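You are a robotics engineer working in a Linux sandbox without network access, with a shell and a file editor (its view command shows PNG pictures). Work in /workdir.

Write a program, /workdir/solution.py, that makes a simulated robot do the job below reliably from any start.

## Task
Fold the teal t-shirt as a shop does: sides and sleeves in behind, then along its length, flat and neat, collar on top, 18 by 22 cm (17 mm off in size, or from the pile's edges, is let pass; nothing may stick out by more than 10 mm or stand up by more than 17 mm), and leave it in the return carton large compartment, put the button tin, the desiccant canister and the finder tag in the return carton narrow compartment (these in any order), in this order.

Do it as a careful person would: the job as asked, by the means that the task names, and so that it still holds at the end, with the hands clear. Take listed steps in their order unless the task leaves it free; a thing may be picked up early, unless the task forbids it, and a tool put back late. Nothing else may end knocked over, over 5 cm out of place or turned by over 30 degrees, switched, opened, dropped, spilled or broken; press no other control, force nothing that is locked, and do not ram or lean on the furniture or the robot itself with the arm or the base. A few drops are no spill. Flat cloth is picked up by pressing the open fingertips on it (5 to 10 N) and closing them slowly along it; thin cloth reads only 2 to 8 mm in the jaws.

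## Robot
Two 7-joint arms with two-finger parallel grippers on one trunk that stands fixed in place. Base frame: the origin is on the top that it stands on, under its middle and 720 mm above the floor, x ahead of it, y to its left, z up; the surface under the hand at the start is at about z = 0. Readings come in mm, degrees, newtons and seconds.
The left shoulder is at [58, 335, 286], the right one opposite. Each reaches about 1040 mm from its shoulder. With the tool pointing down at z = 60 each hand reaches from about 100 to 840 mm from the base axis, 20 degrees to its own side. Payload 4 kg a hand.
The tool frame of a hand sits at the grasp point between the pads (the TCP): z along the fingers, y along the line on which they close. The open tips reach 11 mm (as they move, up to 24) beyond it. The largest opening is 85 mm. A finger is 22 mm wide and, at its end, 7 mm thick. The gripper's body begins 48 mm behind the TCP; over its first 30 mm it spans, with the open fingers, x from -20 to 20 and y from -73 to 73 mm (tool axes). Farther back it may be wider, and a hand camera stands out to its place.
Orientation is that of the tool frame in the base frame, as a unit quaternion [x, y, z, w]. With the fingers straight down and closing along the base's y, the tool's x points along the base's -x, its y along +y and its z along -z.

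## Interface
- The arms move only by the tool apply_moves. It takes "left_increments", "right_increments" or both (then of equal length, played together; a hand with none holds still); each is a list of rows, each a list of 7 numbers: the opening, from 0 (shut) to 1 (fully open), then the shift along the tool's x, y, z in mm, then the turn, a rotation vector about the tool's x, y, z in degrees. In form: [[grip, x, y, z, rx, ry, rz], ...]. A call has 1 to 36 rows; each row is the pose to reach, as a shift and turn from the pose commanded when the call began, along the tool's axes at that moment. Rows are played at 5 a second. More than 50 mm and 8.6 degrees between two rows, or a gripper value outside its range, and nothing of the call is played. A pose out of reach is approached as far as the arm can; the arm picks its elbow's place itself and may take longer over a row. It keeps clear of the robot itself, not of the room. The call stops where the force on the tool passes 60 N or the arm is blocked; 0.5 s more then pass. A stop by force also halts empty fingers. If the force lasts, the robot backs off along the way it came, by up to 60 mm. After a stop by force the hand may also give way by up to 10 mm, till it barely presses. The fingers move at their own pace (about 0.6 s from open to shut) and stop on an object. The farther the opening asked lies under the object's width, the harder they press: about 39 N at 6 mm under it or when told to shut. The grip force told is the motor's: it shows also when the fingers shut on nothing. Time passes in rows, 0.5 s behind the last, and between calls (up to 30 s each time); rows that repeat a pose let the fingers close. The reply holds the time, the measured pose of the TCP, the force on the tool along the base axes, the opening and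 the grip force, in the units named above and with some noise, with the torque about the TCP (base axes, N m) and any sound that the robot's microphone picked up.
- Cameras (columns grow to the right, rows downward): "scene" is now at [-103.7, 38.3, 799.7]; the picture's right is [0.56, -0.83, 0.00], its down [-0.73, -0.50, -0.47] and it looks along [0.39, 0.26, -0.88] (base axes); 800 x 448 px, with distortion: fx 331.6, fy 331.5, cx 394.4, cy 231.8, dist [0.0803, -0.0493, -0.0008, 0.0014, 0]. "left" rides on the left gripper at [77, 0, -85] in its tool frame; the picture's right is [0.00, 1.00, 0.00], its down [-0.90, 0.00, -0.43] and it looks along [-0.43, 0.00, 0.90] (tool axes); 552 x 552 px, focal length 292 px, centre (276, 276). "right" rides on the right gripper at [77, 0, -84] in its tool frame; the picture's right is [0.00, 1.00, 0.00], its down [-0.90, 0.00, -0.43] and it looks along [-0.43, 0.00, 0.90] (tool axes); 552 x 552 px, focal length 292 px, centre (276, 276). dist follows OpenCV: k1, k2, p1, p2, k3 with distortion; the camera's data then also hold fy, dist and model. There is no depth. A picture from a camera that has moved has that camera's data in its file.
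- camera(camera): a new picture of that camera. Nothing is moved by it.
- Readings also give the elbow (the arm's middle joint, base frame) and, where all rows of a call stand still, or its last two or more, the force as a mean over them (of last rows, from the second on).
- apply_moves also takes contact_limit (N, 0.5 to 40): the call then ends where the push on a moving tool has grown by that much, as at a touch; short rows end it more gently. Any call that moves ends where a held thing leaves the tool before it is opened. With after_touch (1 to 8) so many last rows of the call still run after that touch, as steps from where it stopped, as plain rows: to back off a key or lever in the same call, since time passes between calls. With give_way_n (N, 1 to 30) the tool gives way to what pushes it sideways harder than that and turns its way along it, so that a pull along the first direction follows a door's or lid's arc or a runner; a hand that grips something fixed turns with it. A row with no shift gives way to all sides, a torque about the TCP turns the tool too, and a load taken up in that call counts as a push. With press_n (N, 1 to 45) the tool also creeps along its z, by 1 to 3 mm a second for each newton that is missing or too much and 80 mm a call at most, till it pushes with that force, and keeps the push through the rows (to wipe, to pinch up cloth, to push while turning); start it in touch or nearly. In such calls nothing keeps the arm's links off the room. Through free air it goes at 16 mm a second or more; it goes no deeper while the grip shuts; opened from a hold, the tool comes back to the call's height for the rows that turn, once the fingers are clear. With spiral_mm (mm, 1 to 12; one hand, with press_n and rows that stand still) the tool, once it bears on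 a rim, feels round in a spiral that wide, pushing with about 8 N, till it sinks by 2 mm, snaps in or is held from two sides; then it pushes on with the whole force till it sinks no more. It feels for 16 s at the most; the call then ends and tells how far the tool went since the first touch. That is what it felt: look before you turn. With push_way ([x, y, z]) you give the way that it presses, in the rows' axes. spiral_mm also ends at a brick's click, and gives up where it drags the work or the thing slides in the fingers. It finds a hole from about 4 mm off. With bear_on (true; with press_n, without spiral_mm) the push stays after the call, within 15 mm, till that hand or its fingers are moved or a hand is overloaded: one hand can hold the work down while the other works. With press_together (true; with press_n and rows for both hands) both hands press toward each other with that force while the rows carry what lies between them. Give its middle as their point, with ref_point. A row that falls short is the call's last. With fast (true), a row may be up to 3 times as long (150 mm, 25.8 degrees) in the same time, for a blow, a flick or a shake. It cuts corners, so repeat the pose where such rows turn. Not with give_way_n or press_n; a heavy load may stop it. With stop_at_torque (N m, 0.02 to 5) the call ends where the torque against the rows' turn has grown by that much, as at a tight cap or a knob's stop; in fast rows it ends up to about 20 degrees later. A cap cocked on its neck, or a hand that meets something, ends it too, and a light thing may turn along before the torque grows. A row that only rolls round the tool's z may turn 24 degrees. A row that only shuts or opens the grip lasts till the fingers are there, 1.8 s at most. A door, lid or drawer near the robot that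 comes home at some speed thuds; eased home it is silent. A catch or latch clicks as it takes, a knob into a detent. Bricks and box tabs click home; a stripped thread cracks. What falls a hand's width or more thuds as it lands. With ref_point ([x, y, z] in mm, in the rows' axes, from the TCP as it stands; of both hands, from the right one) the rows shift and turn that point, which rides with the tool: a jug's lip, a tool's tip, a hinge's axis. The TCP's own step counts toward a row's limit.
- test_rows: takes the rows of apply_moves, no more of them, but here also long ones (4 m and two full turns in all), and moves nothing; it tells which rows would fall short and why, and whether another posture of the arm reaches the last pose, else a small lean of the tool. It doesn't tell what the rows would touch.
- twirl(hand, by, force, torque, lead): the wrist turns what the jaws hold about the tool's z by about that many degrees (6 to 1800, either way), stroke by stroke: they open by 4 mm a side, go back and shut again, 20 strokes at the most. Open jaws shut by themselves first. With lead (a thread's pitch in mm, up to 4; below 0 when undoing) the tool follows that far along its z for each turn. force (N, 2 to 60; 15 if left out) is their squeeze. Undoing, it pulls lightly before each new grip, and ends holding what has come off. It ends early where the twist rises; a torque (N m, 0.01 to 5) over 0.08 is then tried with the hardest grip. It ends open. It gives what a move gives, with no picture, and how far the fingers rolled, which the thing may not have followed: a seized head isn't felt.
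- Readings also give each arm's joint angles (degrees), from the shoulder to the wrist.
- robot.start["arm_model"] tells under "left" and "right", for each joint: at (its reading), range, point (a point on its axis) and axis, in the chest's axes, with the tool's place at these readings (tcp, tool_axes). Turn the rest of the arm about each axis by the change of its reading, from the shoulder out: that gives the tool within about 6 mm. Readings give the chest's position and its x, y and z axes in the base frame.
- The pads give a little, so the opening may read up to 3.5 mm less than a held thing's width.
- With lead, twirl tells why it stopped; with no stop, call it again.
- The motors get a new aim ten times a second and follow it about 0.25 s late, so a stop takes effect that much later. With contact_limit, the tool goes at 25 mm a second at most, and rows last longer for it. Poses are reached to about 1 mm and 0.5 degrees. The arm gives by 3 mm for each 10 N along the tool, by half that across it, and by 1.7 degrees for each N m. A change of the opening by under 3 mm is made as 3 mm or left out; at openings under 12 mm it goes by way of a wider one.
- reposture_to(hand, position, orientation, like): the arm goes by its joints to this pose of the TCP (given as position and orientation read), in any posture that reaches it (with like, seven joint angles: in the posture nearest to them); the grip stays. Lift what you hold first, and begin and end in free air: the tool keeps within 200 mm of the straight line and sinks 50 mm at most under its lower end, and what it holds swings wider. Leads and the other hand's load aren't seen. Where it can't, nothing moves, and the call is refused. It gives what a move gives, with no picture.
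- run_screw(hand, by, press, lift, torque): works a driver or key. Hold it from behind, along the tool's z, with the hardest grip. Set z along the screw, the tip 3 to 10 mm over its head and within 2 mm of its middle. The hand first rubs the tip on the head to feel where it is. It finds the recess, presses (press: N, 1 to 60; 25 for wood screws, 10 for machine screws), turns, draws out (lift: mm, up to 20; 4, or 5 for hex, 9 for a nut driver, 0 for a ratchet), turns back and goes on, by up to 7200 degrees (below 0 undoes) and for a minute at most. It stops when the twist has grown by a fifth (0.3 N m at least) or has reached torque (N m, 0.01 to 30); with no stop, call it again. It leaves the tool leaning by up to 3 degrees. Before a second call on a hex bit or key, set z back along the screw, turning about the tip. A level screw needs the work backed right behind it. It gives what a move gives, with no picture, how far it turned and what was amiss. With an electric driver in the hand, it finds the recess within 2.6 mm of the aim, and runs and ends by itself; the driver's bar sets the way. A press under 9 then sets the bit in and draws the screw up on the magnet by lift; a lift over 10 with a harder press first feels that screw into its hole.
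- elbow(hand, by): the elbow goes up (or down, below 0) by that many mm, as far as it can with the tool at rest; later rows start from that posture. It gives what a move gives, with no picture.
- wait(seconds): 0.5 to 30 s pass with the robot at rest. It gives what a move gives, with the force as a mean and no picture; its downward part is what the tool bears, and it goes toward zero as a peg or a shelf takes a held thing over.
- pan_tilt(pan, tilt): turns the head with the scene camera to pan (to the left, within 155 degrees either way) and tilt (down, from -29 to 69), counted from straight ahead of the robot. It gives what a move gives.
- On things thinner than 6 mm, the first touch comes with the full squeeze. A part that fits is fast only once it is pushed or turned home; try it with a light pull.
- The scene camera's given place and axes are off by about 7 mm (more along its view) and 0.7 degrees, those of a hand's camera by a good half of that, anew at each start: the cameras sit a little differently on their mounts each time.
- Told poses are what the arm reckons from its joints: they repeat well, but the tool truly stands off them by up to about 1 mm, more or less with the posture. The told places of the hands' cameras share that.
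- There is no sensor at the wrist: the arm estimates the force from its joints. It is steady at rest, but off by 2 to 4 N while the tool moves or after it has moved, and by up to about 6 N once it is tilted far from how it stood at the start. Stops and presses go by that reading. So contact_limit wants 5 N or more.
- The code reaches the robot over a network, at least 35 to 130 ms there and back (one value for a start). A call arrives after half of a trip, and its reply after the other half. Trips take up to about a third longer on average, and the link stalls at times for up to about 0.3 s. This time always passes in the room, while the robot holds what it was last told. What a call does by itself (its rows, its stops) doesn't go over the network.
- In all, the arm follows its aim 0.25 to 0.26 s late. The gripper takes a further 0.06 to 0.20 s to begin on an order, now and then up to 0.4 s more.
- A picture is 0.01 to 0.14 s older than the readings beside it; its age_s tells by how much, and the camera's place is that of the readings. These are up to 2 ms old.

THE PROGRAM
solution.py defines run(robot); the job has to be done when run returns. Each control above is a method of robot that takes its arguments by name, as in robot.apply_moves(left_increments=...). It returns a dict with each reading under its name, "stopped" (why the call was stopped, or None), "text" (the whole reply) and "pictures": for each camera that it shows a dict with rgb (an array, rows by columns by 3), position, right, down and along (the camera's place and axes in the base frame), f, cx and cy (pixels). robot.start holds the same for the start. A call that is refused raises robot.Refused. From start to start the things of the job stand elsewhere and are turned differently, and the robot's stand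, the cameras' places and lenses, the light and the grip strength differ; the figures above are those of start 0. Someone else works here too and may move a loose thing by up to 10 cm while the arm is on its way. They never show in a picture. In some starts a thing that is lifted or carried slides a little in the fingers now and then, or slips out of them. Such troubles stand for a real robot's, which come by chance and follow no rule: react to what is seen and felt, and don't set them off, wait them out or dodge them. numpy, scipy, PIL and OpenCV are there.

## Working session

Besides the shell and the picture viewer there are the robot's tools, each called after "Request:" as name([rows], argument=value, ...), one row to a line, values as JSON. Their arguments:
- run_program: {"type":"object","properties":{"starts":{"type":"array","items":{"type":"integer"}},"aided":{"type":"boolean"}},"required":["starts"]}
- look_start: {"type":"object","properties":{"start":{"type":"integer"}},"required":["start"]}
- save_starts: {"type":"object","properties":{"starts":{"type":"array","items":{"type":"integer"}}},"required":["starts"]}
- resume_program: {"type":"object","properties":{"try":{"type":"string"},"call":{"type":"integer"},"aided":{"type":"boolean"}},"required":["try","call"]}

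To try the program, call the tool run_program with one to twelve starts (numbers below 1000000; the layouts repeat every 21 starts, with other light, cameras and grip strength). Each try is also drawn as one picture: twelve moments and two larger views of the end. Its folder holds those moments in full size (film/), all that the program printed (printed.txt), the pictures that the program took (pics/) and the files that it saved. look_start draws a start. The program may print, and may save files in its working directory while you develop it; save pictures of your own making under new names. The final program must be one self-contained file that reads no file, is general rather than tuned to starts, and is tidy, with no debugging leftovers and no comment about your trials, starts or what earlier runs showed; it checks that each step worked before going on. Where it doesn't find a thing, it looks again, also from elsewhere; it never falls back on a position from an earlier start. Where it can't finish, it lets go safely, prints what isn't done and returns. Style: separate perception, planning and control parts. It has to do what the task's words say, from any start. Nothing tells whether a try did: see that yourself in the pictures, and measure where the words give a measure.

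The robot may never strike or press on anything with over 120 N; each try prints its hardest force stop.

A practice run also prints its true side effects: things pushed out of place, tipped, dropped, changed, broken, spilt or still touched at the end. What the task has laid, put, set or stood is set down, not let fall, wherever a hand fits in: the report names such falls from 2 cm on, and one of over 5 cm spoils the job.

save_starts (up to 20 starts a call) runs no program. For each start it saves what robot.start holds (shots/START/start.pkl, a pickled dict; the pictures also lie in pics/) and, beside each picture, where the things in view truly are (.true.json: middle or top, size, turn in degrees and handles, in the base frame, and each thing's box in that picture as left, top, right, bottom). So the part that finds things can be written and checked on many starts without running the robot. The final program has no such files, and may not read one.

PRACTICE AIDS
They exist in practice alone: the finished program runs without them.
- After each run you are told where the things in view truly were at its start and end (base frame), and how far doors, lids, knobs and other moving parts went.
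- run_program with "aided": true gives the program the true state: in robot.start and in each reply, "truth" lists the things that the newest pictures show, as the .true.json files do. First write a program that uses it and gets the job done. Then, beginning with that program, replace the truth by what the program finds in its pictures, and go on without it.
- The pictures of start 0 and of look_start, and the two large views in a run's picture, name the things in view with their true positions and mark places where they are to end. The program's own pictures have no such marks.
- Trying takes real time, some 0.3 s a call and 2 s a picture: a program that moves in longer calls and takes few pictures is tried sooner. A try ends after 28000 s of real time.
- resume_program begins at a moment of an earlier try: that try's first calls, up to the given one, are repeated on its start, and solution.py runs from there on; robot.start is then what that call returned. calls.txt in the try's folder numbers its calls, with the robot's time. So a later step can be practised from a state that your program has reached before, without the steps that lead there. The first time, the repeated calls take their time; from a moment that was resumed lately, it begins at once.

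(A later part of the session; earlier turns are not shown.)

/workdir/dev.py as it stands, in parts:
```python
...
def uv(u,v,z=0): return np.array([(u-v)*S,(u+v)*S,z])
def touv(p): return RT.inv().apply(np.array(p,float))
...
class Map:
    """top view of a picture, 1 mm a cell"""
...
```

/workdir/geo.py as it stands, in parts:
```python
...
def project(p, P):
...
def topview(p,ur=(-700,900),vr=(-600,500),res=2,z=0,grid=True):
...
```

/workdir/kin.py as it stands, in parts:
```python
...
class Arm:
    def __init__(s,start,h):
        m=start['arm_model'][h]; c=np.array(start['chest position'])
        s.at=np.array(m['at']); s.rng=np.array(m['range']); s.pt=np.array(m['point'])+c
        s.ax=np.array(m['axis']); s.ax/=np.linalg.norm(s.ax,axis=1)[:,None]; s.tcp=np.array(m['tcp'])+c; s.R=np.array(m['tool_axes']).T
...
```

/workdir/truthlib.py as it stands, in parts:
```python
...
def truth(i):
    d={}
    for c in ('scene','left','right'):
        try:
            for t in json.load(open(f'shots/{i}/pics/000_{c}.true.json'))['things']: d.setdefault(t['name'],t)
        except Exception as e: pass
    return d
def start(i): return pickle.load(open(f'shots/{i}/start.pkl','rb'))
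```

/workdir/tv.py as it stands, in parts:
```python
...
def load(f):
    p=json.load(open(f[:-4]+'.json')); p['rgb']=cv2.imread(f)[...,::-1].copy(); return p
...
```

```bash
cd /workdir && cat show.py tv.py grid.py lg.sh truthlib.py st.py; ls runs | tail -30; ls shots; ls runs/025_start2 runs/025_start2/pics; cat runs/025_start2/log.txt | cut -c1-220
```

```text
"""show.py run [n1 n2 ... | -k (last k)] [c=cols] [s=size] [full] : montage of pictures, cropped round the shirt"""
import sys,glob,os,cv2,numpy as np
run=sorted(glob.glob(f'/workdir/runs/*{sys.argv[1]}'))[-1] if sys.argv[1]!='last' else sorted(glob.glob('/workdir/runs/*'))[-1]
A=sys.argv[2:]; opt=dict(a.split('=') for a in A if '=' in a); full='full' in A
fs=[f for f in sorted(glob.glob(run+'/pics/*.png'),key=lambda f:int(os.path.basename(f).split('_')[0])) if not os.path.basename(f).startswith('000')]
nums=[int(a) for a in A if a.lstrip('-').isdigit()]
if 'cam' in opt: fs=[f for f in fs if opt['cam'] in os.path.basename(f)]
if nums and nums[0]<0: fs=fs[nums[0]:]
elif nums: fs=[f for f in fs if int(os.path.basename(f).split('_')[0]) in nums]
sz=int(opt.get('s',380)); cols=int(opt.get('c',min(4,len(fs))))
T=[]
for f in fs:
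    im=cv2.imread(f); h,w=im.shape[:2]
    b,g,r=[im[...,k].astype(int) for k in range(3)]
    m=((g>1.35*r+6)&(b>1.25*r+6)&(g>0.8*b)).astype(np.uint8); m=cv2.morphologyEx(m,cv2.MORPH_OPEN,np.ones((5,5)))
    if m.sum()>200 and not full:
        ys,xs=np.nonzero(m); cx,cy=(xs.min()+xs.max())//2,(ys.min()+ys.max())//2; s=int(max(np.ptp(xs),np.ptp(ys))*0.5)+30
        s=min(s,min(h,w)//2); cx=np.clip(cx,s,w-s); cy=np.clip(cy,s,h-s); im=im[cy-s:cy+s,cx-s:cx+s]
    k=sz/max(im.shape[:2]); im=cv2.resize(im,None,fx=k,fy=k,interpolation=cv2.INTER_CUBIC if k>1 else cv2.INTER_AREA)
    im=(255*(im/255.)**0.8).astype(np.uint8)
    t=np.zeros((sz,sz,3),np.uint8); t[:im.shape[0],:im.shape[1]]=im[:sz,:sz]
    cv2.putText(t,os.path.basename(f)[:-4],(3,14),0,.5,(0,255,255)); T.append(t)
while len(T)%cols: T.append(np.zeros_like(T[0]))
cv2.imwrite('/workdir/view/a.png',np.vstack([np.hstack(T[i:i+cols]) for i in range(0,len(T),cols)]))
print(run,len(fs))
"""tv.py run n [res] [z]: top view of a picture"""
import sys,glob,json,cv2,numpy as np,os
from geo import *
def load(f):
    p=json.load(open(f[:-4]+'.json')); p['rgb']=cv2.imread(f)[...,::-1].copy(); return p
def pic(run,n):
    d=sorted(glob.glob('/workdir/runs/*'+('' if run=='last' else run)))[-1]
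    fs=sorted(glob.glob(d+'/pics/*.png'))
    return load(fs[n] if n<0 else [f for f in fs if int(os.path.basename(f).split('_')[0])==n][0])
if __name__=='__main__':
    A=sys.argv[2:]; o=dict(a.split('=') for a in A if '=' in a)
    ims=[topview(pic(sys.argv[1],int(n)),eval(o.get('u','(0,640)')),eval(o.get('v','(-460,140)')),float(o.get('r',1)),float(o.get('z',3))) for n in A if '=' not in n]
    im=np.hstack(ims); cv2.imwrite('/workdir/view/a.png',np.clip(255*(im[...,::-1]/255.)**.9*float(o.get('g',1.4)),0,255).astype(np.uint8))
"""grid.py prefix idx [cam=left] [c=4] [r=2] [u=] [v=]: top view of the idx-th picture of each run of a batch, with the true corners"""
import sys,glob,os,json,cv2,numpy as np
from geo import *
from tv import load
A=sys.argv[2:]; o=dict(a.split('=') for a in A if '=' in a); idx=[int(a) for a in A if '=' not in a]
ur,vr,res=eval(o.get('u','(0,640)')),eval(o.get('v','(-450,110)')),float(o.get('r',2)); T=[]
for d in sorted(glob.glob(f'/workdir/runs/{sys.argv[1]}_*'),key=lambda d:int(d.split('start')[-1])):
    if 'only' in o and d.split('start')[-1] not in o['only'].split(','): continue
    fs=[f for f in sorted(glob.glob(d+f"/pics/*_{o.get('cam','left')}.png")) if not os.path.basename(f).startswith('000')]
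    for i in idx:
        if not -len(fs)<=i<len(fs): continue
        p=load(fs[i]); im=topview(p,ur,vr,res,float(o.get('z',3)),grid=False)[...,::-1].astype(float); im=np.clip(im*115/np.median(im[im>0]),0,255).astype(np.uint8).copy()
        tj=fs[i][:-4]+'.true.json'
        if os.path.exists(tj) and o.get('t','1')=='1':
            for t in json.load(open(tj))['things']:
                if 'shirt' in t['name']:
                    for k,q in zip('0123n',t['own_corners']+[t['neck']]):
                        x,y=int(((q[0]+q[1])*S-ur[0])/res),int((vr[1]-(q[1]-q[0])*S)/res); cv2.circle(im,(x,y),2,(0,0,255),-1); cv2.putText(im,k,(x+3,y-3),0,.4,(255,255,255))
        cv2.putText(im,d.split('start')[-1]+':'+os.path.basename(fs[i])[:3],(3,14),0,.5,(0,255,255)); T.append(im)
c=int(o.get('c',4))
while len(T)%c: T.append(0*T[0])
cv2.imwrite('/workdir/view/a.png',np.vstack([np.hstack(T[i:i+c]) for i in range(0,len(T),c)]))
cd /workdir; date; d=$(ls -d runs/* | tail -1); echo $d calls: $(tail -1 $d/calls.txt); cut -c1-${2:-200} $d/log.txt | tail -${1:-14}; tail -3 $d/printed.txt 2>/dev/null | cut -c1-200
import json,pickle,numpy as np
def truth(i):
    d={}
    for c in ('scene','left','right'):
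        try:
            for t in json.load(open(f'shots/{i}/pics/000_{c}.true.json'))['things']: d.setdefault(t['name'],t)
        except Exception as e: pass
    return d
def start(i): return pickle.load(open(f'shots/{i}/start.pkl','rb'))
"""st.py run n1 n2 .. u= v=: height map by plane sweep"""
import sys,numpy as np,cv2
from geo import *
from tv import pic
def heights(pics,ur,vr,zs=np.arange(-2,62,1.),res=1.5):
    U,V=np.meshgrid(np.arange(*ur,res),np.arange(vr[1],vr[0],-res)); G=[]
    for p in pics:
        g=np.log(p['rgb'].astype(np.float32).sum(-1)+10); G.append(np.clip(cv2.GaussianBlur(g,(0,0),.6)-cv2.GaussianBlur(g,(0,0),3),-.05,.05))
    C=[];I=[]
    for z in zs:
        P=np.stack([(U-V)*S,(U+V)*S,0*U+z],-1); W=[]
        for p,g in zip(pics,G):
            q=np.nan_to_num(project(p,P),nan=-10).astype(np.float32); W.append(cv2.remap(g,q[...,0],q[...,1],cv2.INTER_LINEAR))
            if p is pics[0]: I.append(cv2.remap(p['rgb'],q[...,0],q[...,1],cv2.INTER_LINEAR))
        W=np.array(W); C.append(cv2.GaussianBlur(W.var(0),(0,0),3)/(1e-6+cv2.GaussianBlur((W*W).mean(0),(0,0),3)))
    k=np.argmin(C,0); I=np.array(I); r,c=np.indices(k.shape)
    return cv2.medianBlur(zs[k].astype(np.float32),5),I[k,r,c]
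if __name__=='__main__':
    A=sys.argv[2:]; o=dict(a.split('=') for a in A if '=' in a)
    ur,vr=eval(o.get('u','(170,430)')),eval(o.get('v','(-410,-130)'))
    H,I=heights([pic(sys.argv[1],int(n)) for n in A if '=' not in n],ur,vr)
    im=cv2.resize(cv2.applyColorMap(np.clip(H*5,0,255).astype(np.uint8),cv2.COLORMAP_JET),None,fx=3,fy=3); I=cv2.resize(np.clip(I[...,::-1]*1.5,0,255).astype(np.uint8),None,fx=3,fy=3)
    for r in range(7,H.shape[0],13):
        for c in range(7,H.shape[1],13): cv2.putText(im,str(int(H[r,c])),(c*3-8,r*3+4),0,.4,(255,255,255) if H[r,c]<14 else (0,0,0))
    for a in range(int(np.ceil(ur[0]/50))*50,ur[1],50): c=int((a-ur[0])*2); I[::4,c]=(0,255,255); cv2.putText(I,str(a),(c+2,12),0,.35,(0,255,255))
    for a in range(int(np.ceil((vr[0]+1)/50))*50,vr[1],50): r=int((vr[1]-a)*2); I[r,::4]=(0,255,255); cv2.putText(I,str(a),(2,r-2),0,.35,(0,255,255))
    cv2.imwrite('/workdir/view/a.png',np.hstack([I,im]))
010_start6
010_start7
010_start8
010_start9
011_start1
012_start1
013_start1
014_start1
015_start1
016_start1
017_start1
018_start1
019_start1
020_start1
021_start1
022_start1
023_start1
024_start1
025_start0
025_start1
025_start14
025_start17
025_start19
025_start2
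025_start3
025_start4
025_start5
025_start6
025_start7
025_start8
0
1
10
11
12
13
14
15
16
17
18
19
2
20
21
22
23
3
4
5
6
7
8
9
runs/025_start2:
calls.txt
film
film.png
joints.txt
log.txt
pics
printed.txt
solution.py

runs/025_start2/pics:
000_left.json
000_left.png
000_right.json
000_right.png
000_scene.json
000_scene.png
002_left.json
002_left.png
003_scene.json
003_scene.png
011_scene.json
011_scene.png
015_left.json
015_left.png
020_left.json
020_left.png
022_scene.json
022_scene.png
027_left.json
027_left.png
layout 2
[1    5 t=3.7]  L [661,-20,403,90,0,10] w0.0 F[0,-2,0] | R [150,-300,250,45,0,0] w85.1 F[0,1,0] 
   [2] left [[202,-57,1],[267,-45,1],[308,-38,5],[121,-78,1]] neck [321,-83,1] top 73.0 open 0.24
   [3] scene [[202,-57,1],[267,-45,1],[308,-38,5],[121,-78,1]] neck [321,-83,1] top 73.0 open 0.24
tip [ 82. -99.] [0.87 0.5 ]
[4   10 t=5.0] head L [661,-20,403,90,0,10] w0.0 F[0,-1,0] | R [150,-300,250,45,0,0] w85.1 F[0,1,0] 
[5   15 t=9.2]  L [633,120,380,0,0,0] w0.0 F[0,0,1] | R [103,-87,150,120,-12,9] w50.7 F[1,1,-2] 
[6   28 t=10.8] down L [633,120,380,0,0,0] w0.0 F[0,0,0] | R [85,-103,28,120,-12,9] w50.7 F[0,1,1] 
[7   50 t=12.2] close L [633,120,380,0,0,0] w0.0 F[0,0,0] | R [108,-91,28,120,-12,9] w1.9 F[0,-1,1] 
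[8  135 t=17.1] hang L [633,120,380,0,0,0] w0.0 F[0,0,0] | R [500,-50,585,30,45,15] w1.9 F[0,0,-2] 
   [9] scene [[494,-78,271],[535,32,113],[556,-105,106],[522,-16,532]] neck [448,-54,324] top 579.0 open 0.13
[10  186 t=21.1] rope L [572,60,400,-90,0,0] w0.0 F[0,-1,1] | R [79,-310,92,30,0,0] w1.9 F[0,1,0] 
[11  201 t=22.6]  L [409,-49,382,-90,0,-10] w0.0 F[0,0,1] | R [80,-310,92,30,0,0] w1.9 F[0,1,0] 
   [12] left [[274,-204,6],[378,-53,2],[414,-218,1],[69,-285,35]] neck [211,-259,2] top 76.0 open 0.39
tip [391. -54.] [-0.42 -0.91] L 439.77678257772874
[13  231 t=25.4]  L [384,-69,149,-25,0,0] w32.9 F[0,0,0] | R [80,-310,92,30,0,0] w1.9 F[0,1,0] 
[14  248 t=26.9] down L [391,-55,25,-25,0,0] w32.9 F[0,-1,6] | R [80,-310,92,30,0,0] w1.9 F[0,1,0] 
[15  265 t=28.3] close L [384,-69,26,-25,0,0] w3.0 F[0,1,7] | R [80,-310,92,30,0,0] w1.9 F[0,1,0] 
   [16] left [[274,-204,6],[378,-66,9],[414,-218,1],[69,-285,35]] neck [211,-259,2] top 76.0 open 0.39
[17  318 t=32.0] hang L [603,-365,375,-25,6,-9] w2.2 F[-2,-1,2] | R [184,-350,375,30,0,0] w1.9 F[0,1,-2] 
   [18] scene [[407,-344,144],[598,-365,358],[521,-415,60],[182,-328,318]] neck [279,-380,131] top 363.0 open 0.21
[19  371 t=35.8] lay L [523,-20,36,-25,0,0] w2.2 F[-1,-1,1] | R [118,-127,45,30,0,0] w1.9 F[-1,0,0] 
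[20  396 t=38.3] release L [523,-20,145,-25,0,0] w42.5 F[0,-1,1] | R [118,-127,155,30,0,0] w42.2 F[0,0,-1] 
[21  400 t=40.8] look L [300,-89,422,-90,0,-10] w0.0 F[0,-1,-1] | R [59,-330,220,30,0,0] w42.2 F[0,1,-1] 
   [22] left [[380,-225,2],[511,-13,13],[503,-339,7],[102,-126,1]] neck [247,-318,2] top 36.0 open 0.63
```

View /workdir/start0/pics/000_scene.png

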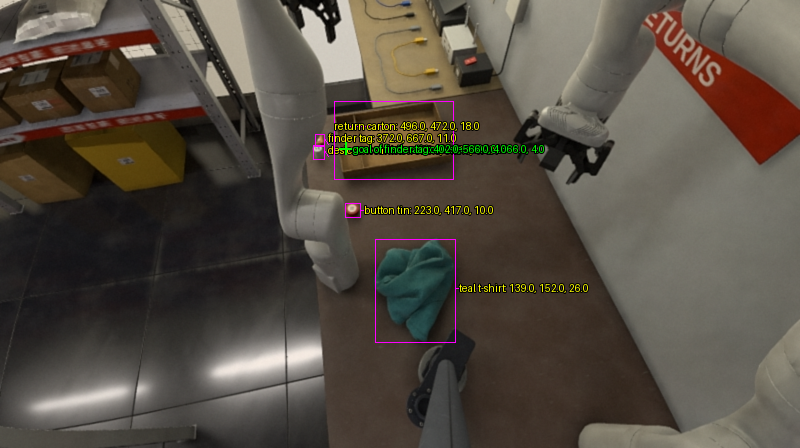

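```bash
cd /workdir && python grid.py 025 -1 c=4 r=1.7 && grep -h -E "layout|^neck" runs/025_start*/log.txt | tr '\n' ' '; cat runs/025_start2/pics/027_left.json; cat shots/0/pics/000_scene.true.json | head -c 3000
```

```text
layout 0 neck layout 1 neck layout 14 layout 17 neck layout 19 neck layout 2 layout 3 neck layout 4 neck layout 5 layout 6 neck layout 7 neck layout 8 neck {"position": [317.3, 107.1, 520.1], "right": [-0.7066, -0.7076, 0.0005], "down": [-0.6822, 0.6814, 0.2649], "along": [-0.1878, 0.1867, -0.9643], "f": 292.3, "cx": 276.0, "cy": 276.0, "age_s": 0.04}{"time_s": 0.0, "things": [{"name": "return carton large compartment", "top": [518.0, 451.0, 4.0], "size": [220.0, 263.0], "yaw": -135.0}, {"name": "teal t-shirt", "centre": [139.0, 152.0, 26.0], "corners": [[187.0, 259.0, 5.0], [68.0, 223.0, 31.0], [37.0, 62.0, 7.0], [245.0, 106.0, 8.0]], "top_z": 73.0, "own_corners": [[131.0, 135.0, 1.0], [192.0, 163.0, 1.0], [230.0, 181.0, 5.0], [59.0, 95.0, 1.0]], "lies_open": 0.24, "neck": [254.0, 140.0, 1.0], "box": [375, 239, 455, 342]}, {"name": "button tin", "centre": [223.0, 417.0, 10.0], "size": [37.0, 37.0, 20.0], "yaw": -147.0, "tilt": 0, "foot_top_z": [0.0, 20.0], "box": [345, 203, 360, 217]}, {"name": "return carton narrow compartment", "top": [402.0, 566.0, 4.0], "size": [220.0, 58.0], "yaw": -135.0}, {"name": "desiccant canister", "centre": [329.0, 627.0, 17.0], "size": [26.0, 26.0, 34.0], "yaw": -123.0, "tilt": 0, "foot_top_z": [0.0, 34.0], "box": [313, 145, 324, 159]}, {"name": "finder tag", "centre": [372.0, 667.0, 11.0], "size": [28.0, 50.0, 21.0], "yaw": 142.0, "tilt": 0, "foot_top_z": [0.0, 21.0], "box": [315, 134, 324, 146]}, {"name": "return carton", "centre": [496.0, 472.0, 18.0], "size": [226.0, 330.0, 36.0], "yaw": -135.0, "tilt": 0, "foot_top_z":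 [0.0, 36.0], "box": [334, 101, 453, 179]}]}
```

View /workdir/view/a.png

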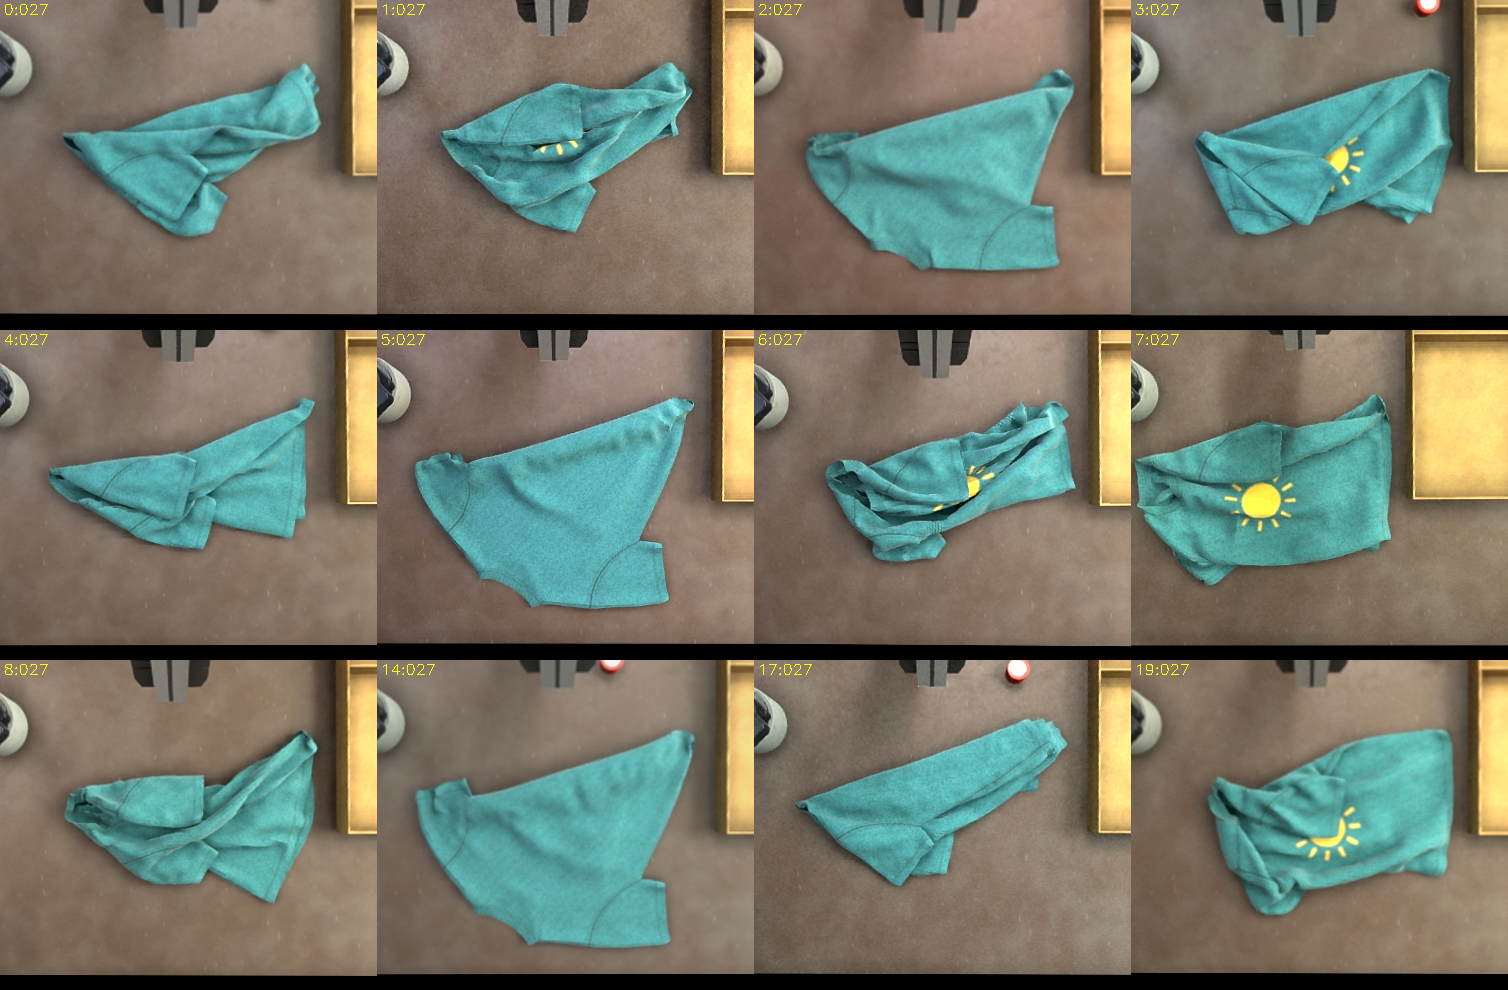

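```bash
cd /workdir && python - <<'E'
import cv2,numpy as np,truthlib as T
from geo import *
ims=[]
for i in (0,1,2,7,10,13):
    s=T.start(i); p=s['pictures']['scene']
    im=topview(p,(-300,1000),(-620,420),2.6,0)[...,::-1].copy(); cv2.putText(im,str(i),(5,30),0,.8,(0,255,255)); ims.append(im)
cv2.imwrite('view/a.png',np.vstack([np.hstack(ims[:3]),np.hstack(ims[3:])]))
for i in range(21):
    s=T.start(i); print(i,s['head pan, tilt'],np.round(s['left_position']),np.round(s['right_position']),s['left_joint angles'][6],s['right_joint angles'][6],s['pictures']['scene']['rgb'].shape,round(s['pictures']['scene']['f']),round(s['pictures']['left']['f']),s['pictures']['left']['rgb'].shape,s['pictures']['left'].get('dist'))
print(s.keys()); print(s['arm_model']['left'])
E
```

```text
0 [34.3, 62.1] [421. 623. 338.] [375.  31. 303.] -134.0 131.5 (448, 800, 3) 332 292 (552, 552, 3) None
1 [48.1, 60.7] [169. 662. 312.] [371.  61. 339.] -104.6 129.9 (448, 800, 3) 360 292 (552, 552, 3) None
2 [24.2, 61.9] [206. 781. 244.] [372.  55. 261.] -98.6 130.0 (448, 800, 3) 354 292 (552, 552, 3) None
3 [36.7, 62.6] [378. 569. 344.] [376.   3. 283.] -138.3 133.4 (448, 800, 3) 343 292 (552, 552, 3) None
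4 [37.0, 62.0] [169. 662. 338.] [370.  71. 345.] -104.3 133.5 (448, 800, 3) 338 292 (552, 552, 3) None
5 [30.7, 62.9] [206. 782. 267.] [376.   7. 288.] -98.8 133.3 (448, 800, 3) 329 292 (552, 552, 3) None
6 [55.7, 63.2] [209. 781. 287.] [373.  47. 332.] -99.3 129.2 (448, 800, 3) 376 292 (552, 552, 3) None
7 [31.6, 63.7] [ 65. 802. 308.] [375.  35. 257.] -85.2 130.7 (448, 800, 3) 344 292 (552, 552, 3) None
8 [31.6, 59.5] [368. 529. 344.] [376.   7. 255.] -142.4 132.7 (448, 800, 3) 336 292 (552, 552, 3) None
9 [28.7, 59.3] [206. 781. 245.] [376.   9. 286.] -102.0 132.2 (448, 800, 3) 362 292 (552, 552, 3) None
10 [22.2, 61.1] [211. 781. 288.] [374.  42. 299.] -96.8 131.7 (448, 800, 3) 333 292 (552, 552, 3) None
11 [25.9, 61.1] [ 64. 802. 254.] [374.  46. 262.] -84.9 129.8 (448, 800, 3) 363 292 (552, 552, 3) None
12 [39.4, 55.7] [208. 781. 253.] [376.  16. 248.] -97.1 132.5 (448, 800, 3) 353 292 (552, 552, 3) None
13 [32.9, 60.0] [ 65. 801. 271.] [374.  36. 289.] -87.2 130.6 (448, 800, 3) 343 292 (552, 552, 3) None
14 [25.2, 60.3] [207. 782. 241.] [376.  21. 240.] -97.6 131.7 (448, 800, 3) 329 292 (552, 552, 3) None
15 [32.0, 61.9] [382. 498. 307.] [374.  44. 300.] -146.5 130.4 (448, 800, 3) 366 292 (552, 552, 3) None
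16 [51.7, 62.7] [ 64. 801. 287.] [374.  35. 300.] -89.2 131.0 (448, 800, 3) 352 292 (552, 552, 3) None
17 [37.2, 61.5] [446. 607. 260.] [372.  55. 309.] -136.4 129.3 (448, 800, 3) 353 292 (552, 552, 3) None
18 [32.3, 59.3] [206. 782. 301.] [451.  89. 288.] -96.5 133.7 (448, 800, 3) 355 292 (552, 552, 3) None
19 [38.8, 53.9] [418. 626. 308.] [374.  37. 253.] -133.1 130.7 (448, 800, 3) 358 292 (552, 552, 3) None
20 [30.7, 61.8] [208. 782. 304.] [375.  31. 309.] -102.2 131.5 (448, 800, 3) 329 292 (552, 552, 3) None
dict_keys(['stopped', 'text', 'time', 'left_position', 'left_orientation', 'left_ft_force', 'left_moment', 'left_width', 'left_grip_force', 'left_joint angles', 'left_elbow', 'right_position', 'right_orientation', 'right_ft_force', 'right_moment', 'right_width', 'right_grip_force', 'right_joint angles', 'right_elbow', 'chest position', 'chest axes', 'head pan, tilt', 'pictures', 'arm_model'])
{'at': [-61.28, 23.47, 16.52, 77.99, -6.6, 79.48, -102.22], 'range': [[-175.0, 175.0], [-126.0, 126.0], [-175.0, 175.0], [2.0, 145.0], [-175.0, 175.0], [-117.0, 117.0], [-175.0, 175.0]], 'point': [[60.0, 330.0, -128.3], [55.3, 332.6, 0.0], [90.0, 409.1, 193.0], [136.4, 481.1, 385.3], [186.2, 679.9, 346.5], [208.5, 781.6, 327.1], [208.7, 781.5, 159.7]], 'axis': [[0.0, 0.0, -1.0], [-0.877, 0.4806, 0.0], [0.1914, 0.3493, 0.9173], [-0.9661, 0.2321, 0.1132], [0.2094, 0.9606, -0.1827], [-0.9771, 0.213, 0.0002], [-0.0003, -0.0001, -1.0]], 'slides': [False, False, False, False, False, False, False], 'tcp': [208.6, 781.5, 17.6], 'tool_axes': [[-1.0, 0.0013, 0.0003], [0.0013, 1.0, -0.0001], [-0.0003, -0.0001, -1.0]]}
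```

View /workdir/view/a.png

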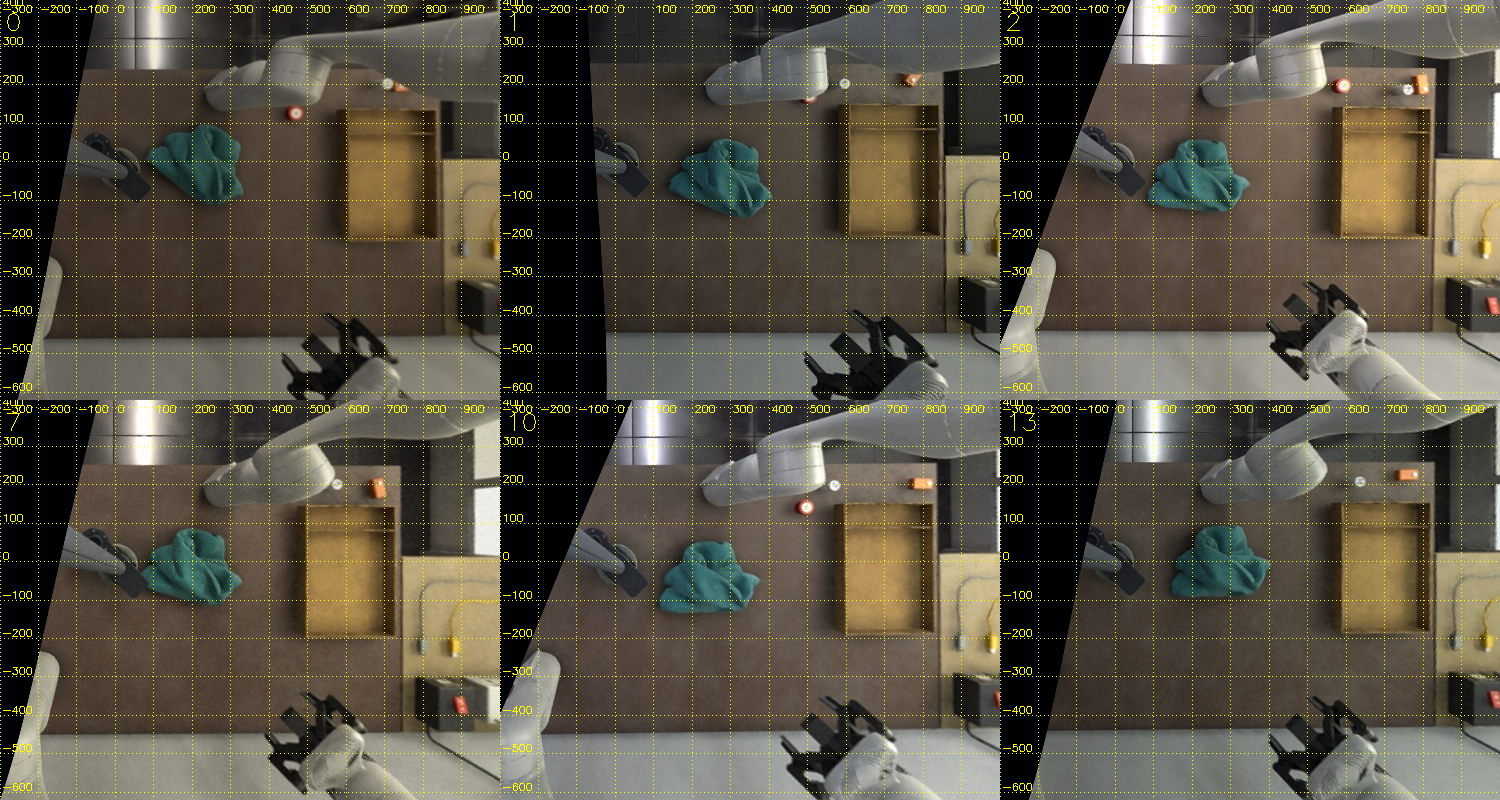

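```bash
cd /workdir && python - <<'E'
import cv2,numpy as np,truthlib as T,os
os.chdir('/workdir')
from dev import *
for i in range(21):
    s=T.start(i); t=T.truth(i); m=Map(s['pictures']['scene'],z=10)
    k3=touv(t['teal t-shirt']['own_corners'][3])[:2]
    c=max(cv2.findContours(m.mask.astype(np.uint8),cv2.RETR_EXTERNAL,cv2.CHAIN_APPROX_NONE)[0],key=len)[:,0]
    P_=c+[m.u0,m.v0]; cen=m.pts.mean(0); d=np.linalg.norm(P_-cen,axis=1)
    cov=cv2.GaussianBlur(m.mask.astype(np.float32),(0,0),25)[c[:,1],c[:,0]]
    out=[]
    for sc in (d,-cov):
        a=np.argmax(sc); far=np.linalg.norm(P_-P_[a],axis=1)>70; b=np.argmax(np.where(far,sc,-9)); out.append((P_[a].tolist(),int(np.linalg.norm(P_[a]-k3)),round(float(sc[a]),2),round(float(sc[b]),2)))
    th=[(n[:3],np.round(touv(t[n]['centre'])[:2]).astype(int).tolist()) for n in ('button tin','desiccant canister','finder tag') if n in t]
    print(i,out,th,(t['finder tag']['yaw']-45)%180 if 'finder tag' in t else '')
E
for r in 025_start2 025_start7 013_start1 018_start1; do echo $r; cat runs/$r/joints.txt 2>/dev/null| cut -c1-150 | tail -22; done
```

```text
0 [([78, 11], 34, 138.42, 129.0), ([78, 6], 36, -0.28, -0.29)] [('but', [453, 137]), ('des', [676, 211]), ('fin', [735, 209])] 97.0
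1 [([136, -67], 33, 140.65, 131.3), ([136, -67], 33, -0.29, -0.3)] [('but', [486, 168]), ('des', [564, 199]), ('fin', [754, 219])] 144.0
2 [([82, -98], 43, 138.12, 129.31), ([337, -54], 217, -0.28, -0.29)] [('but', [586, 203]), ('des', [739, 193]), ('fin', [794, 210])] 9.0
3 [([102, -83], 54, 138.03, 129.19), ([355, -28], 212, -0.29, -0.3)] [('but', [504, 100]), ('des', [568, 185]), ('fin', [798, 194])] 45.0
4 [([71, -83], 30, 139.54, 129.34), ([70, -81], 29, -0.22, -0.27)] [('but', [463, 138]), ('des', [621, 214]), ('fin', [816, 197])] 124.0
5 [([119, -44], 48, 140.62, 131.07), ([119, -51], 50, -0.29, -0.3)] [('but', [506, 173]), ('des', [578, 219]), ('fin', [779, 222])] 16.0
6 [([172, -72], 48, 139.67, 129.53), ([173, -74], 48, -0.29, -0.3)] [('but', [614, 212]), ('des', [701, 180]), ('fin', [769, 204])] 68.0
7 [([66, -30], 25, 129.47, 127.77), ([317, -53], 226, -0.29, -0.3)] [('but', [458, 219]), ('des', [552, 201]), ('fin', [674, 194])] 12.0
8 [([86, -78], 41, 138.78, 130.18), ([341, -23], 222, -0.28, -0.3)] [('but', [455, 174]), ('des', [718, 215]), ('fin', [771, 197])] 176.0
9 [([195, -46], 34, 145.51, 134.13), ([196, -48], 35, -0.29, -0.31)] [('but', [505, 188]), ('des', [626, 214]), ('fin', [787, 223])] 83.0
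10 [([114, -118], 37, 138.62, 130.18), ([364, -45], 226, -0.28, -0.3)] [('but', [487, 139]), ('des', [549, 193]), ('fin', [791, 199])] 88.0
11 [([115, -99], 52, 139.21, 130.81), ([364, -21], 218, -0.29, -0.3)] [('but', [515, 212]), ('des', [600, 191]), ('fin', [797, 194])] 110.0
12 [([107, -65], 41, 137.24, 127.07), ([107, -65], 41, -0.28, -0.3)] [('but', [565, 190]), ('des', [675, 211]), ('fin', [762, 194])] 145.0
13 [([146, -80], 40, 138.63, 128.81), ([393, -4], 219, -0.29, -0.3)] [('but', [479, 185]), ('des', [619, 199]), ('fin', [760, 218])] 91.0
14 [([165, -124], 39, 138.72, 131.06), ([410, -33], 228, -0.29, -0.31)] [('but', [395, 100]), ('des', [689, 194]), ('fin', [773, 206])] 58.0
15 [([63, -24], 36, 137.28, 130.8), ([316, -78], 224, -0.29, -0.3)] [('but', [515, 107]), ('des', [680, 211]), ('fin', [783, 219])] 160.0
16 [([130, -81], 29, 137.16, 128.44), ([383, -34], 228, -0.29, -0.3)] [('but', [455, 191]), ('des', [532, 162]), ('fin', [774, 208])] 106.0
17 [([100, -46], 26, 140.21, 132.25), ([356, 15], 244, -0.28, -0.29)] [('but', [446, 93]), ('des', [681, 216]), ('fin', [794, 186])] 102.0
18 [([168, -119], 41, 141.53, 132.82), ([419, -32], 235, -0.3, -0.31)] [('but', [511, 182]), ('des', [589, 190]), ('fin', [718, 209])] 177.0
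19 [([158, -86], 41, 140.14, 131.52), ([419, -60], 226, -0.29, -0.3)] [('but', [518, 139]), ('des', [635, 201]), ('fin', [802, 185])] 85.0
20 [([82, 1], 41, 139.98, 130.18), ([82, -1], 41, -0.28, -0.29)] [('but', [414, 160]), ('des', [510, 196]), ('fin', [788, 221])] 87.0
025_start2
1  Lq[-9,22,2,63,8,101,-122]e[404,105,677] Rq[56,8,17,109,-3,63,52]e[-129,-270,702]
4 head Lq[-9,22,2,63,8,101,-122]e[405,104,677] Rq[56,8,17,109,-3,63,52]e[-129,-270,702]
5  Lq[-36,7,-3,86,0,87,-12]e[326,189,704] Rq[64,23,-4,112,-14,53,107]e[-33,-228,673]
6 down Lq[-36,7,-3,86,0,87,-12]e[325,188,704] Rq[60,38,-6,122,-18,30,116]e[56,-214,620]
7 close Lq[-36,7,-3,86,0,87,-12]e[325,188,704] Rq[62,39,-6,118,-17,33,114]e[63,-206,614]
8 hang Lq[-36,7,-3,86,0,87,-12]e[325,188,704] Rq[67,32,14,29,-12,72,15]e[20,-195,641]
10 rope Lq[-33,2,-12,88,0,91,66]e[289,194,706] Rq[51,19,17,136,-12,26,51]e[-53,-267,683]
11  Lq[-28,-13,-27,103,-13,82,47]e[185,226,695] Rq[51,19,17,136,-12,26,51]e[-53,-267,683]
13  Lq[-6,14,-33,128,12,41,-56]e[355,134,695] Rq[51,19,17,136,-12,26,51]e[-53,-267,683]
14 down Lq[12,32,-11,139,32,11,-72]e[404,8,643] Rq[51,19,17,136,-12,26,51]e[-53,-267,683]
15 close Lq[13,32,-12,137,30,13,-73]e[399,3,641] Rq[51,19,17,136,-12,26,51]e[-53,-267,683]
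17 hang Lq[8,44,-25,32,20,95,-41]e[457,-37,590] Rq[51,9,21,84,-3,87,45]e[-122,-274,701]
19 lay Lq[-16,33,-15,129,25,21,-40]e[479,85,638] Rq[77,32,9,126,-12,23,16]e[-1,-163,644]
20 release Lq[-26,18,-27,122,12,42,-29]e[401,155,686] Rq[81,17,13,119,-5,45,10]e[-89,-209,688]
21 look Lq[-19,-16,-38,96,-14,88,26]e[169,250,689] Rq[58,-1,25,126,1,56,42]e[-197,-284,707]
025_start7
1  Lq[-23,12,-27,78,12,99,-138]e[354,166,698] Rq[53,8,14,109,-2,63,51]e[-130,-273,702]
4 head Lq[-23,12,-27,78,12,99,-138]e[354,166,698] Rq[53,8,14,109,-2,63,51]e[-130,-273,702]
5  Lq[-43,-6,-11,99,-2,87,-13]e[227,197,704] Rq[71,38,1,82,-1,60,64]e[47,-168,616]
6 down Lq[-43,-6,-11,99,-2,87,-13]e[226,198,704] Rq[70,51,1,82,-2,47,66]e[110,-145,549]
7 close Lq[-43,-6,-11,99,-2,87,-13]e[227,197,704] Rq[71,49,1,87,-1,44,65]e[96,-144,564]
8 hang Lq[-43,-6,-11,99,-2,87,-13]e[226,198,704] Rq[69,26,14,31,-12,88,13]e[-18,-204,663]
10 rope Lq[-31,-11,-14,98,-3,92,62]e[199,216,699] Rq[52,6,17,131,-2,43,41]e[-144,-275,704]
11  Lq[-26,-23,-34,106,-19,86,39]e[117,252,670] Rq[52,6,17,131,-2,43,41]e[-143,-276,704]
13  Lq[-2,25,-54,120,28,48,-43]e[410,78,668] Rq[52,6,17,131,-2,43,41]e[-143,-276,704]
14 down Lq[12,39,-33,128,50,26,-59]e[424,-22,617] Rq[52,6,17,131,-2,43,41]e[-143,-276,704]
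15 close Lq[14,39,-33,128,49,27,-61]e[415,-29,617] Rq[52,6,17,131,-2,43,41]e[-143,-276,704]
17 hang Lq[-6,37,-56,58,28,80,-13]e[475,41,624] Rq[49,0,18,94,0,86,44]e[-191,-282,707]
19 lay Lq[-18,34,-35,139,51,21,-36]e[489,92,635] Rq[70,28,-3,139,-19,12,21]e[-12,-197,658]
20 release Lq[-45,21,-65,130,24,44,-12]e[424,199,680] Rq[77,9,6,131,-10,38,11]e[-133,-246,702]
21 look Lq[-78,17,-134,95,15,87,-12]e[368,269,689] Rq[55,-1,22,125,0,56,42]e[-196,-282,707]
013_start1
018_start1
1 head Lq[61,9,36,114,-10,49,26]e[262,121,701] Rq[59,-1,26,126,1,56,12]e[-197,-284,707]
2  Lq[64,27,54,97,-23,68,-50]e[220,5,659] Rq[68,19,20,106,-8,57,0]e[-62,-226,683]
3  Lq[59,28,48,114,-34,56,-38]e[234,-7,655] Rq[74,24,18,112,-8,33,-7]e[-38,-196,669]
4 down Lq[49,41,36,120,-51,41,-21]e[260,-89,600] Rq[68,38,11,118,-14,13,-3]e[50,-178,616]
5 close Lq[51,43,37,115,-49,44,-25]e[253,-96,593] Rq[64,37,9,119,-13,12,0]e[52,-200,621]
7 lift Lq[57,32,49,73,-30,90,-55]e[237,-30,641] Rq[56,10,17,98,-4,61,7]e[-115,-267,700]
9 carry Lq[-4,37,52,66,-28,97,4]e[472,27,620] Rq[74,55,16,37,-6,48,-22]e[112,-113,528]
11 lay Lq[-2,57,21,69,-24,66,-18]e[538,-46,515] Rq[55,72,6,33,-11,53,-4]e[205,-213,414]
12 release Lq[-1,50,24,65,-22,76,-20]e[514,-30,553] Rq[55,68,7,26,-10,64,-6]e[195,-216,442]
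13  Lq[-18,24,5,87,-2,69,68]e[431,117,670] Rq[58,34,10,69,-6,76,-3]e[43,-227,632]
14 view Lq[-26,7,4,101,-11,70,79]e[324,180,704] Rq[58,35,10,69,-6,77,-3]e[44,-227,631]
16 view Lq[-30,25,6,76,-13,78,84]e[450,149,666] Rq[58,35,10,69,-6,77,-3]e[44,-227,631]
```

```bash
cd /workdir && python grid.py 025 0 c=4 r=1.35 "u=(360,860)" "v=(40,290)" z=20 && python - <<'E'
import cv2,numpy as np,truthlib as T,glob
from dev import *
from tv import load
for i in (0,1,2,3,4,5,6,7,8,14,17,19):
    p=load(f'runs/025_start{i}/pics/002_left.png'); t=T.truth(i); o=[]
    def col(P_): 
        q=project(p,np.array(P_,float)); q=q[(q>1).all(1)&(q<550).all(1)].round().astype(int); return np.median(p['rgb'][q[:,1],q[:,0]],0).astype(int).tolist() if len(q) else None
    ring=lambda c,r,z:[[c[0]+r*np.cos(a),c[1]+r*np.sin(a),z] for a in np.linspace(0,6.28,24)]
    c=t['button tin']['centre']; o+=['tin',col(ring(c,16,20)),col(ring(c,5,20))]
    o+=['can',col(ring(t['desiccant canister']['centre'],8,34)),'tag',col(ring(t['finder tag']['centre'],10,21)),'box',col(ring(t['return carton']['centre'],50,4)),'top',col(ring(uv(420,0),20,0))]
    print(i,*[str(x).replace(' ','') for x in o])
E
```

```text
0 tin [164,60,50] [235,228,211] can [215,222,219] tag [243,149,77] box [171,141,86] top [85,72,62]Traceback (most recent call last):
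  File "<stdin>", line 10, in <module>
KeyError: 'return carton'
```

View /workdir/view/a.png

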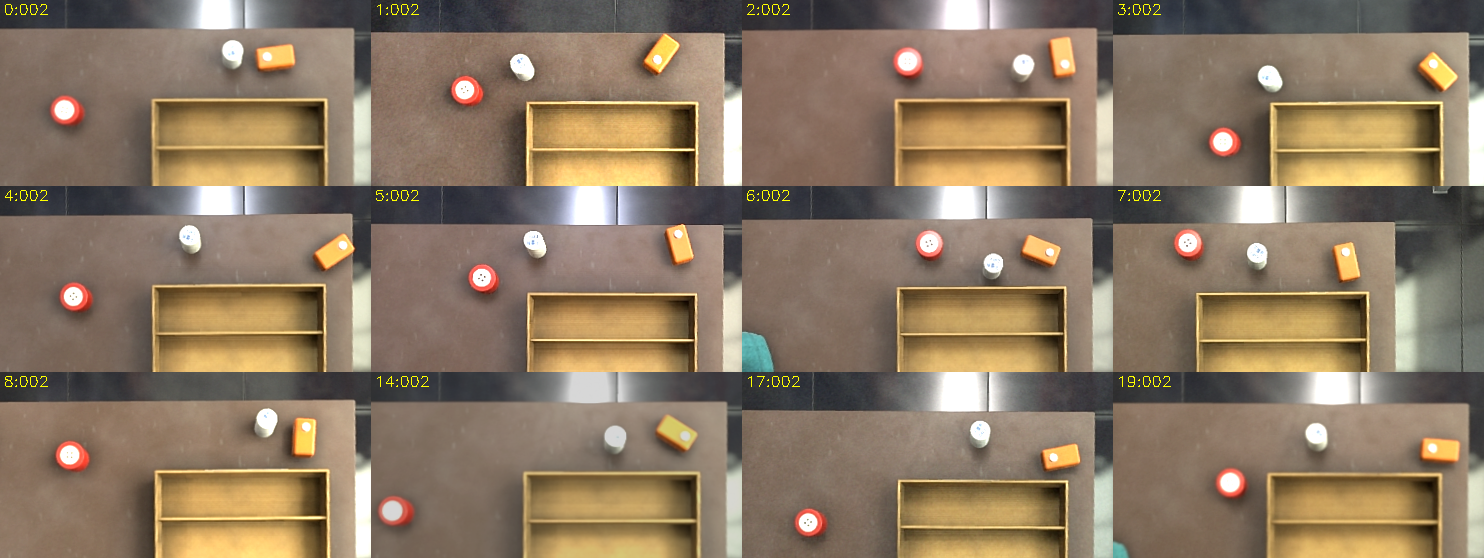

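```bash
cd /workdir && python - <<'E'
import cv2,numpy as np,truthlib as T,glob
from dev import *
from tv import load
for i in (0,1,2,3,4,5,6,7,8,14,17,19):
    p=load(f'runs/025_start{i}/pics/002_left.png'); t=T.truth(i); o=[]
    def col(P_): 
        q=project(p,np.array(P_,float)); q=q[(q>1).all(1)&(q<550).all(1)].round().astype(int); return np.median(p['rgb'][q[:,1],q[:,0]],0).astype(int).tolist() if len(q) else None
    ring=lambda c,r,z:[[c[0]+r*np.cos(a),c[1]+r*np.sin(a),z] for a in np.linspace(0,6.28,24)]
    c=t['button tin']['centre']; o+=['tin',col(ring(c,16,20)),col(ring(c,5,20))]
    o+=['can',col(ring(t['desiccant canister']['centre'],8,34)),'tag',col(ring(t['finder tag']['centre'],10,21)),'box',col(ring(t['return carton large compartment']['top'],50,4)),'top',col(ring(uv(420,0),20,0))]
    p=load(f'runs/025_start{i}/pics/027_left.png'); m=Map(p); y=m.mask&(m.rgb[...,0]>m.rgb[...,2]*1.3)
    o+=['teal',np.median(m.rgb[m.mask],0).astype(int).tolist(),'sun',np.median(m.rgb[y],0).astype(int).tolist() if y.sum()>50 else None]
    print(i,*[str(x).replace(' ','') for x in o])
E
```

```text
0 tin [164,60,50] [235,228,211] can [215,222,219] tag [243,149,77] box [171,142,84] top [85,72,62] teal [53,101,102] sun None
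1 tin [135,46,39] [190,186,169] can [188,190,176] tag [194,106,42] box [140,114,67] top [66,55,46] teal [45,87,87] sun [143,141,86]
2 tin [207,98,88] [255,241,236] can [236,230,235] tag [254,172,107] box [204,159,95] top [104,82,69] teal [64,118,116] sun None
3 tin [166,63,52] [231,236,215] can [222,234,227] tag [239,147,67] box [176,151,89] top [85,75,65] teal [53,106,105] sun [168,158,65]
4 tin [143,57,48] [215,212,197] can [187,188,165] tag [199,131,62] box [153,127,74] top [77,65,55] teal [53,102,103] sun None
5 tin [175,83,78] [255,252,243] can [135,145,154] tag [251,153,86] box [182,147,89] top [91,74,65] teal [50,96,98] sun None
6 tin [232,120,112] [255,255,253] can [255,255,255] tag [255,175,104] box [199,163,99] top [81,131,127] teal [56,104,103] sun [156,145,69]
7 tin [219,113,98] [255,255,252] can [235,240,250] tag [255,186,101] box [213,179,103] top [107,93,76] teal [57,110,102] sun [196,168,58]
8 tin [161,62,49] [230,224,199] can [198,201,195] tag [232,131,54] box [168,137,77] top [83,69,56] teal [55,102,98] sun None
14 tin [240,108,91] [255,255,254] can [255,255,254] tag [255,237,122] box [255,227,137] top [136,116,100] teal [94,177,175] sun None
17 tin [160,76,66] [255,252,232] can [148,167,190] tag [245,147,74] box [172,144,85] top [85,72,61] teal [53,103,103] sun None
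19 tin [186,79,65] [239,233,210] can [245,247,237] tag [250,150,72] box [173,143,81] top [84,70,57] teal [53,100,94] sun [150,141,78]
```

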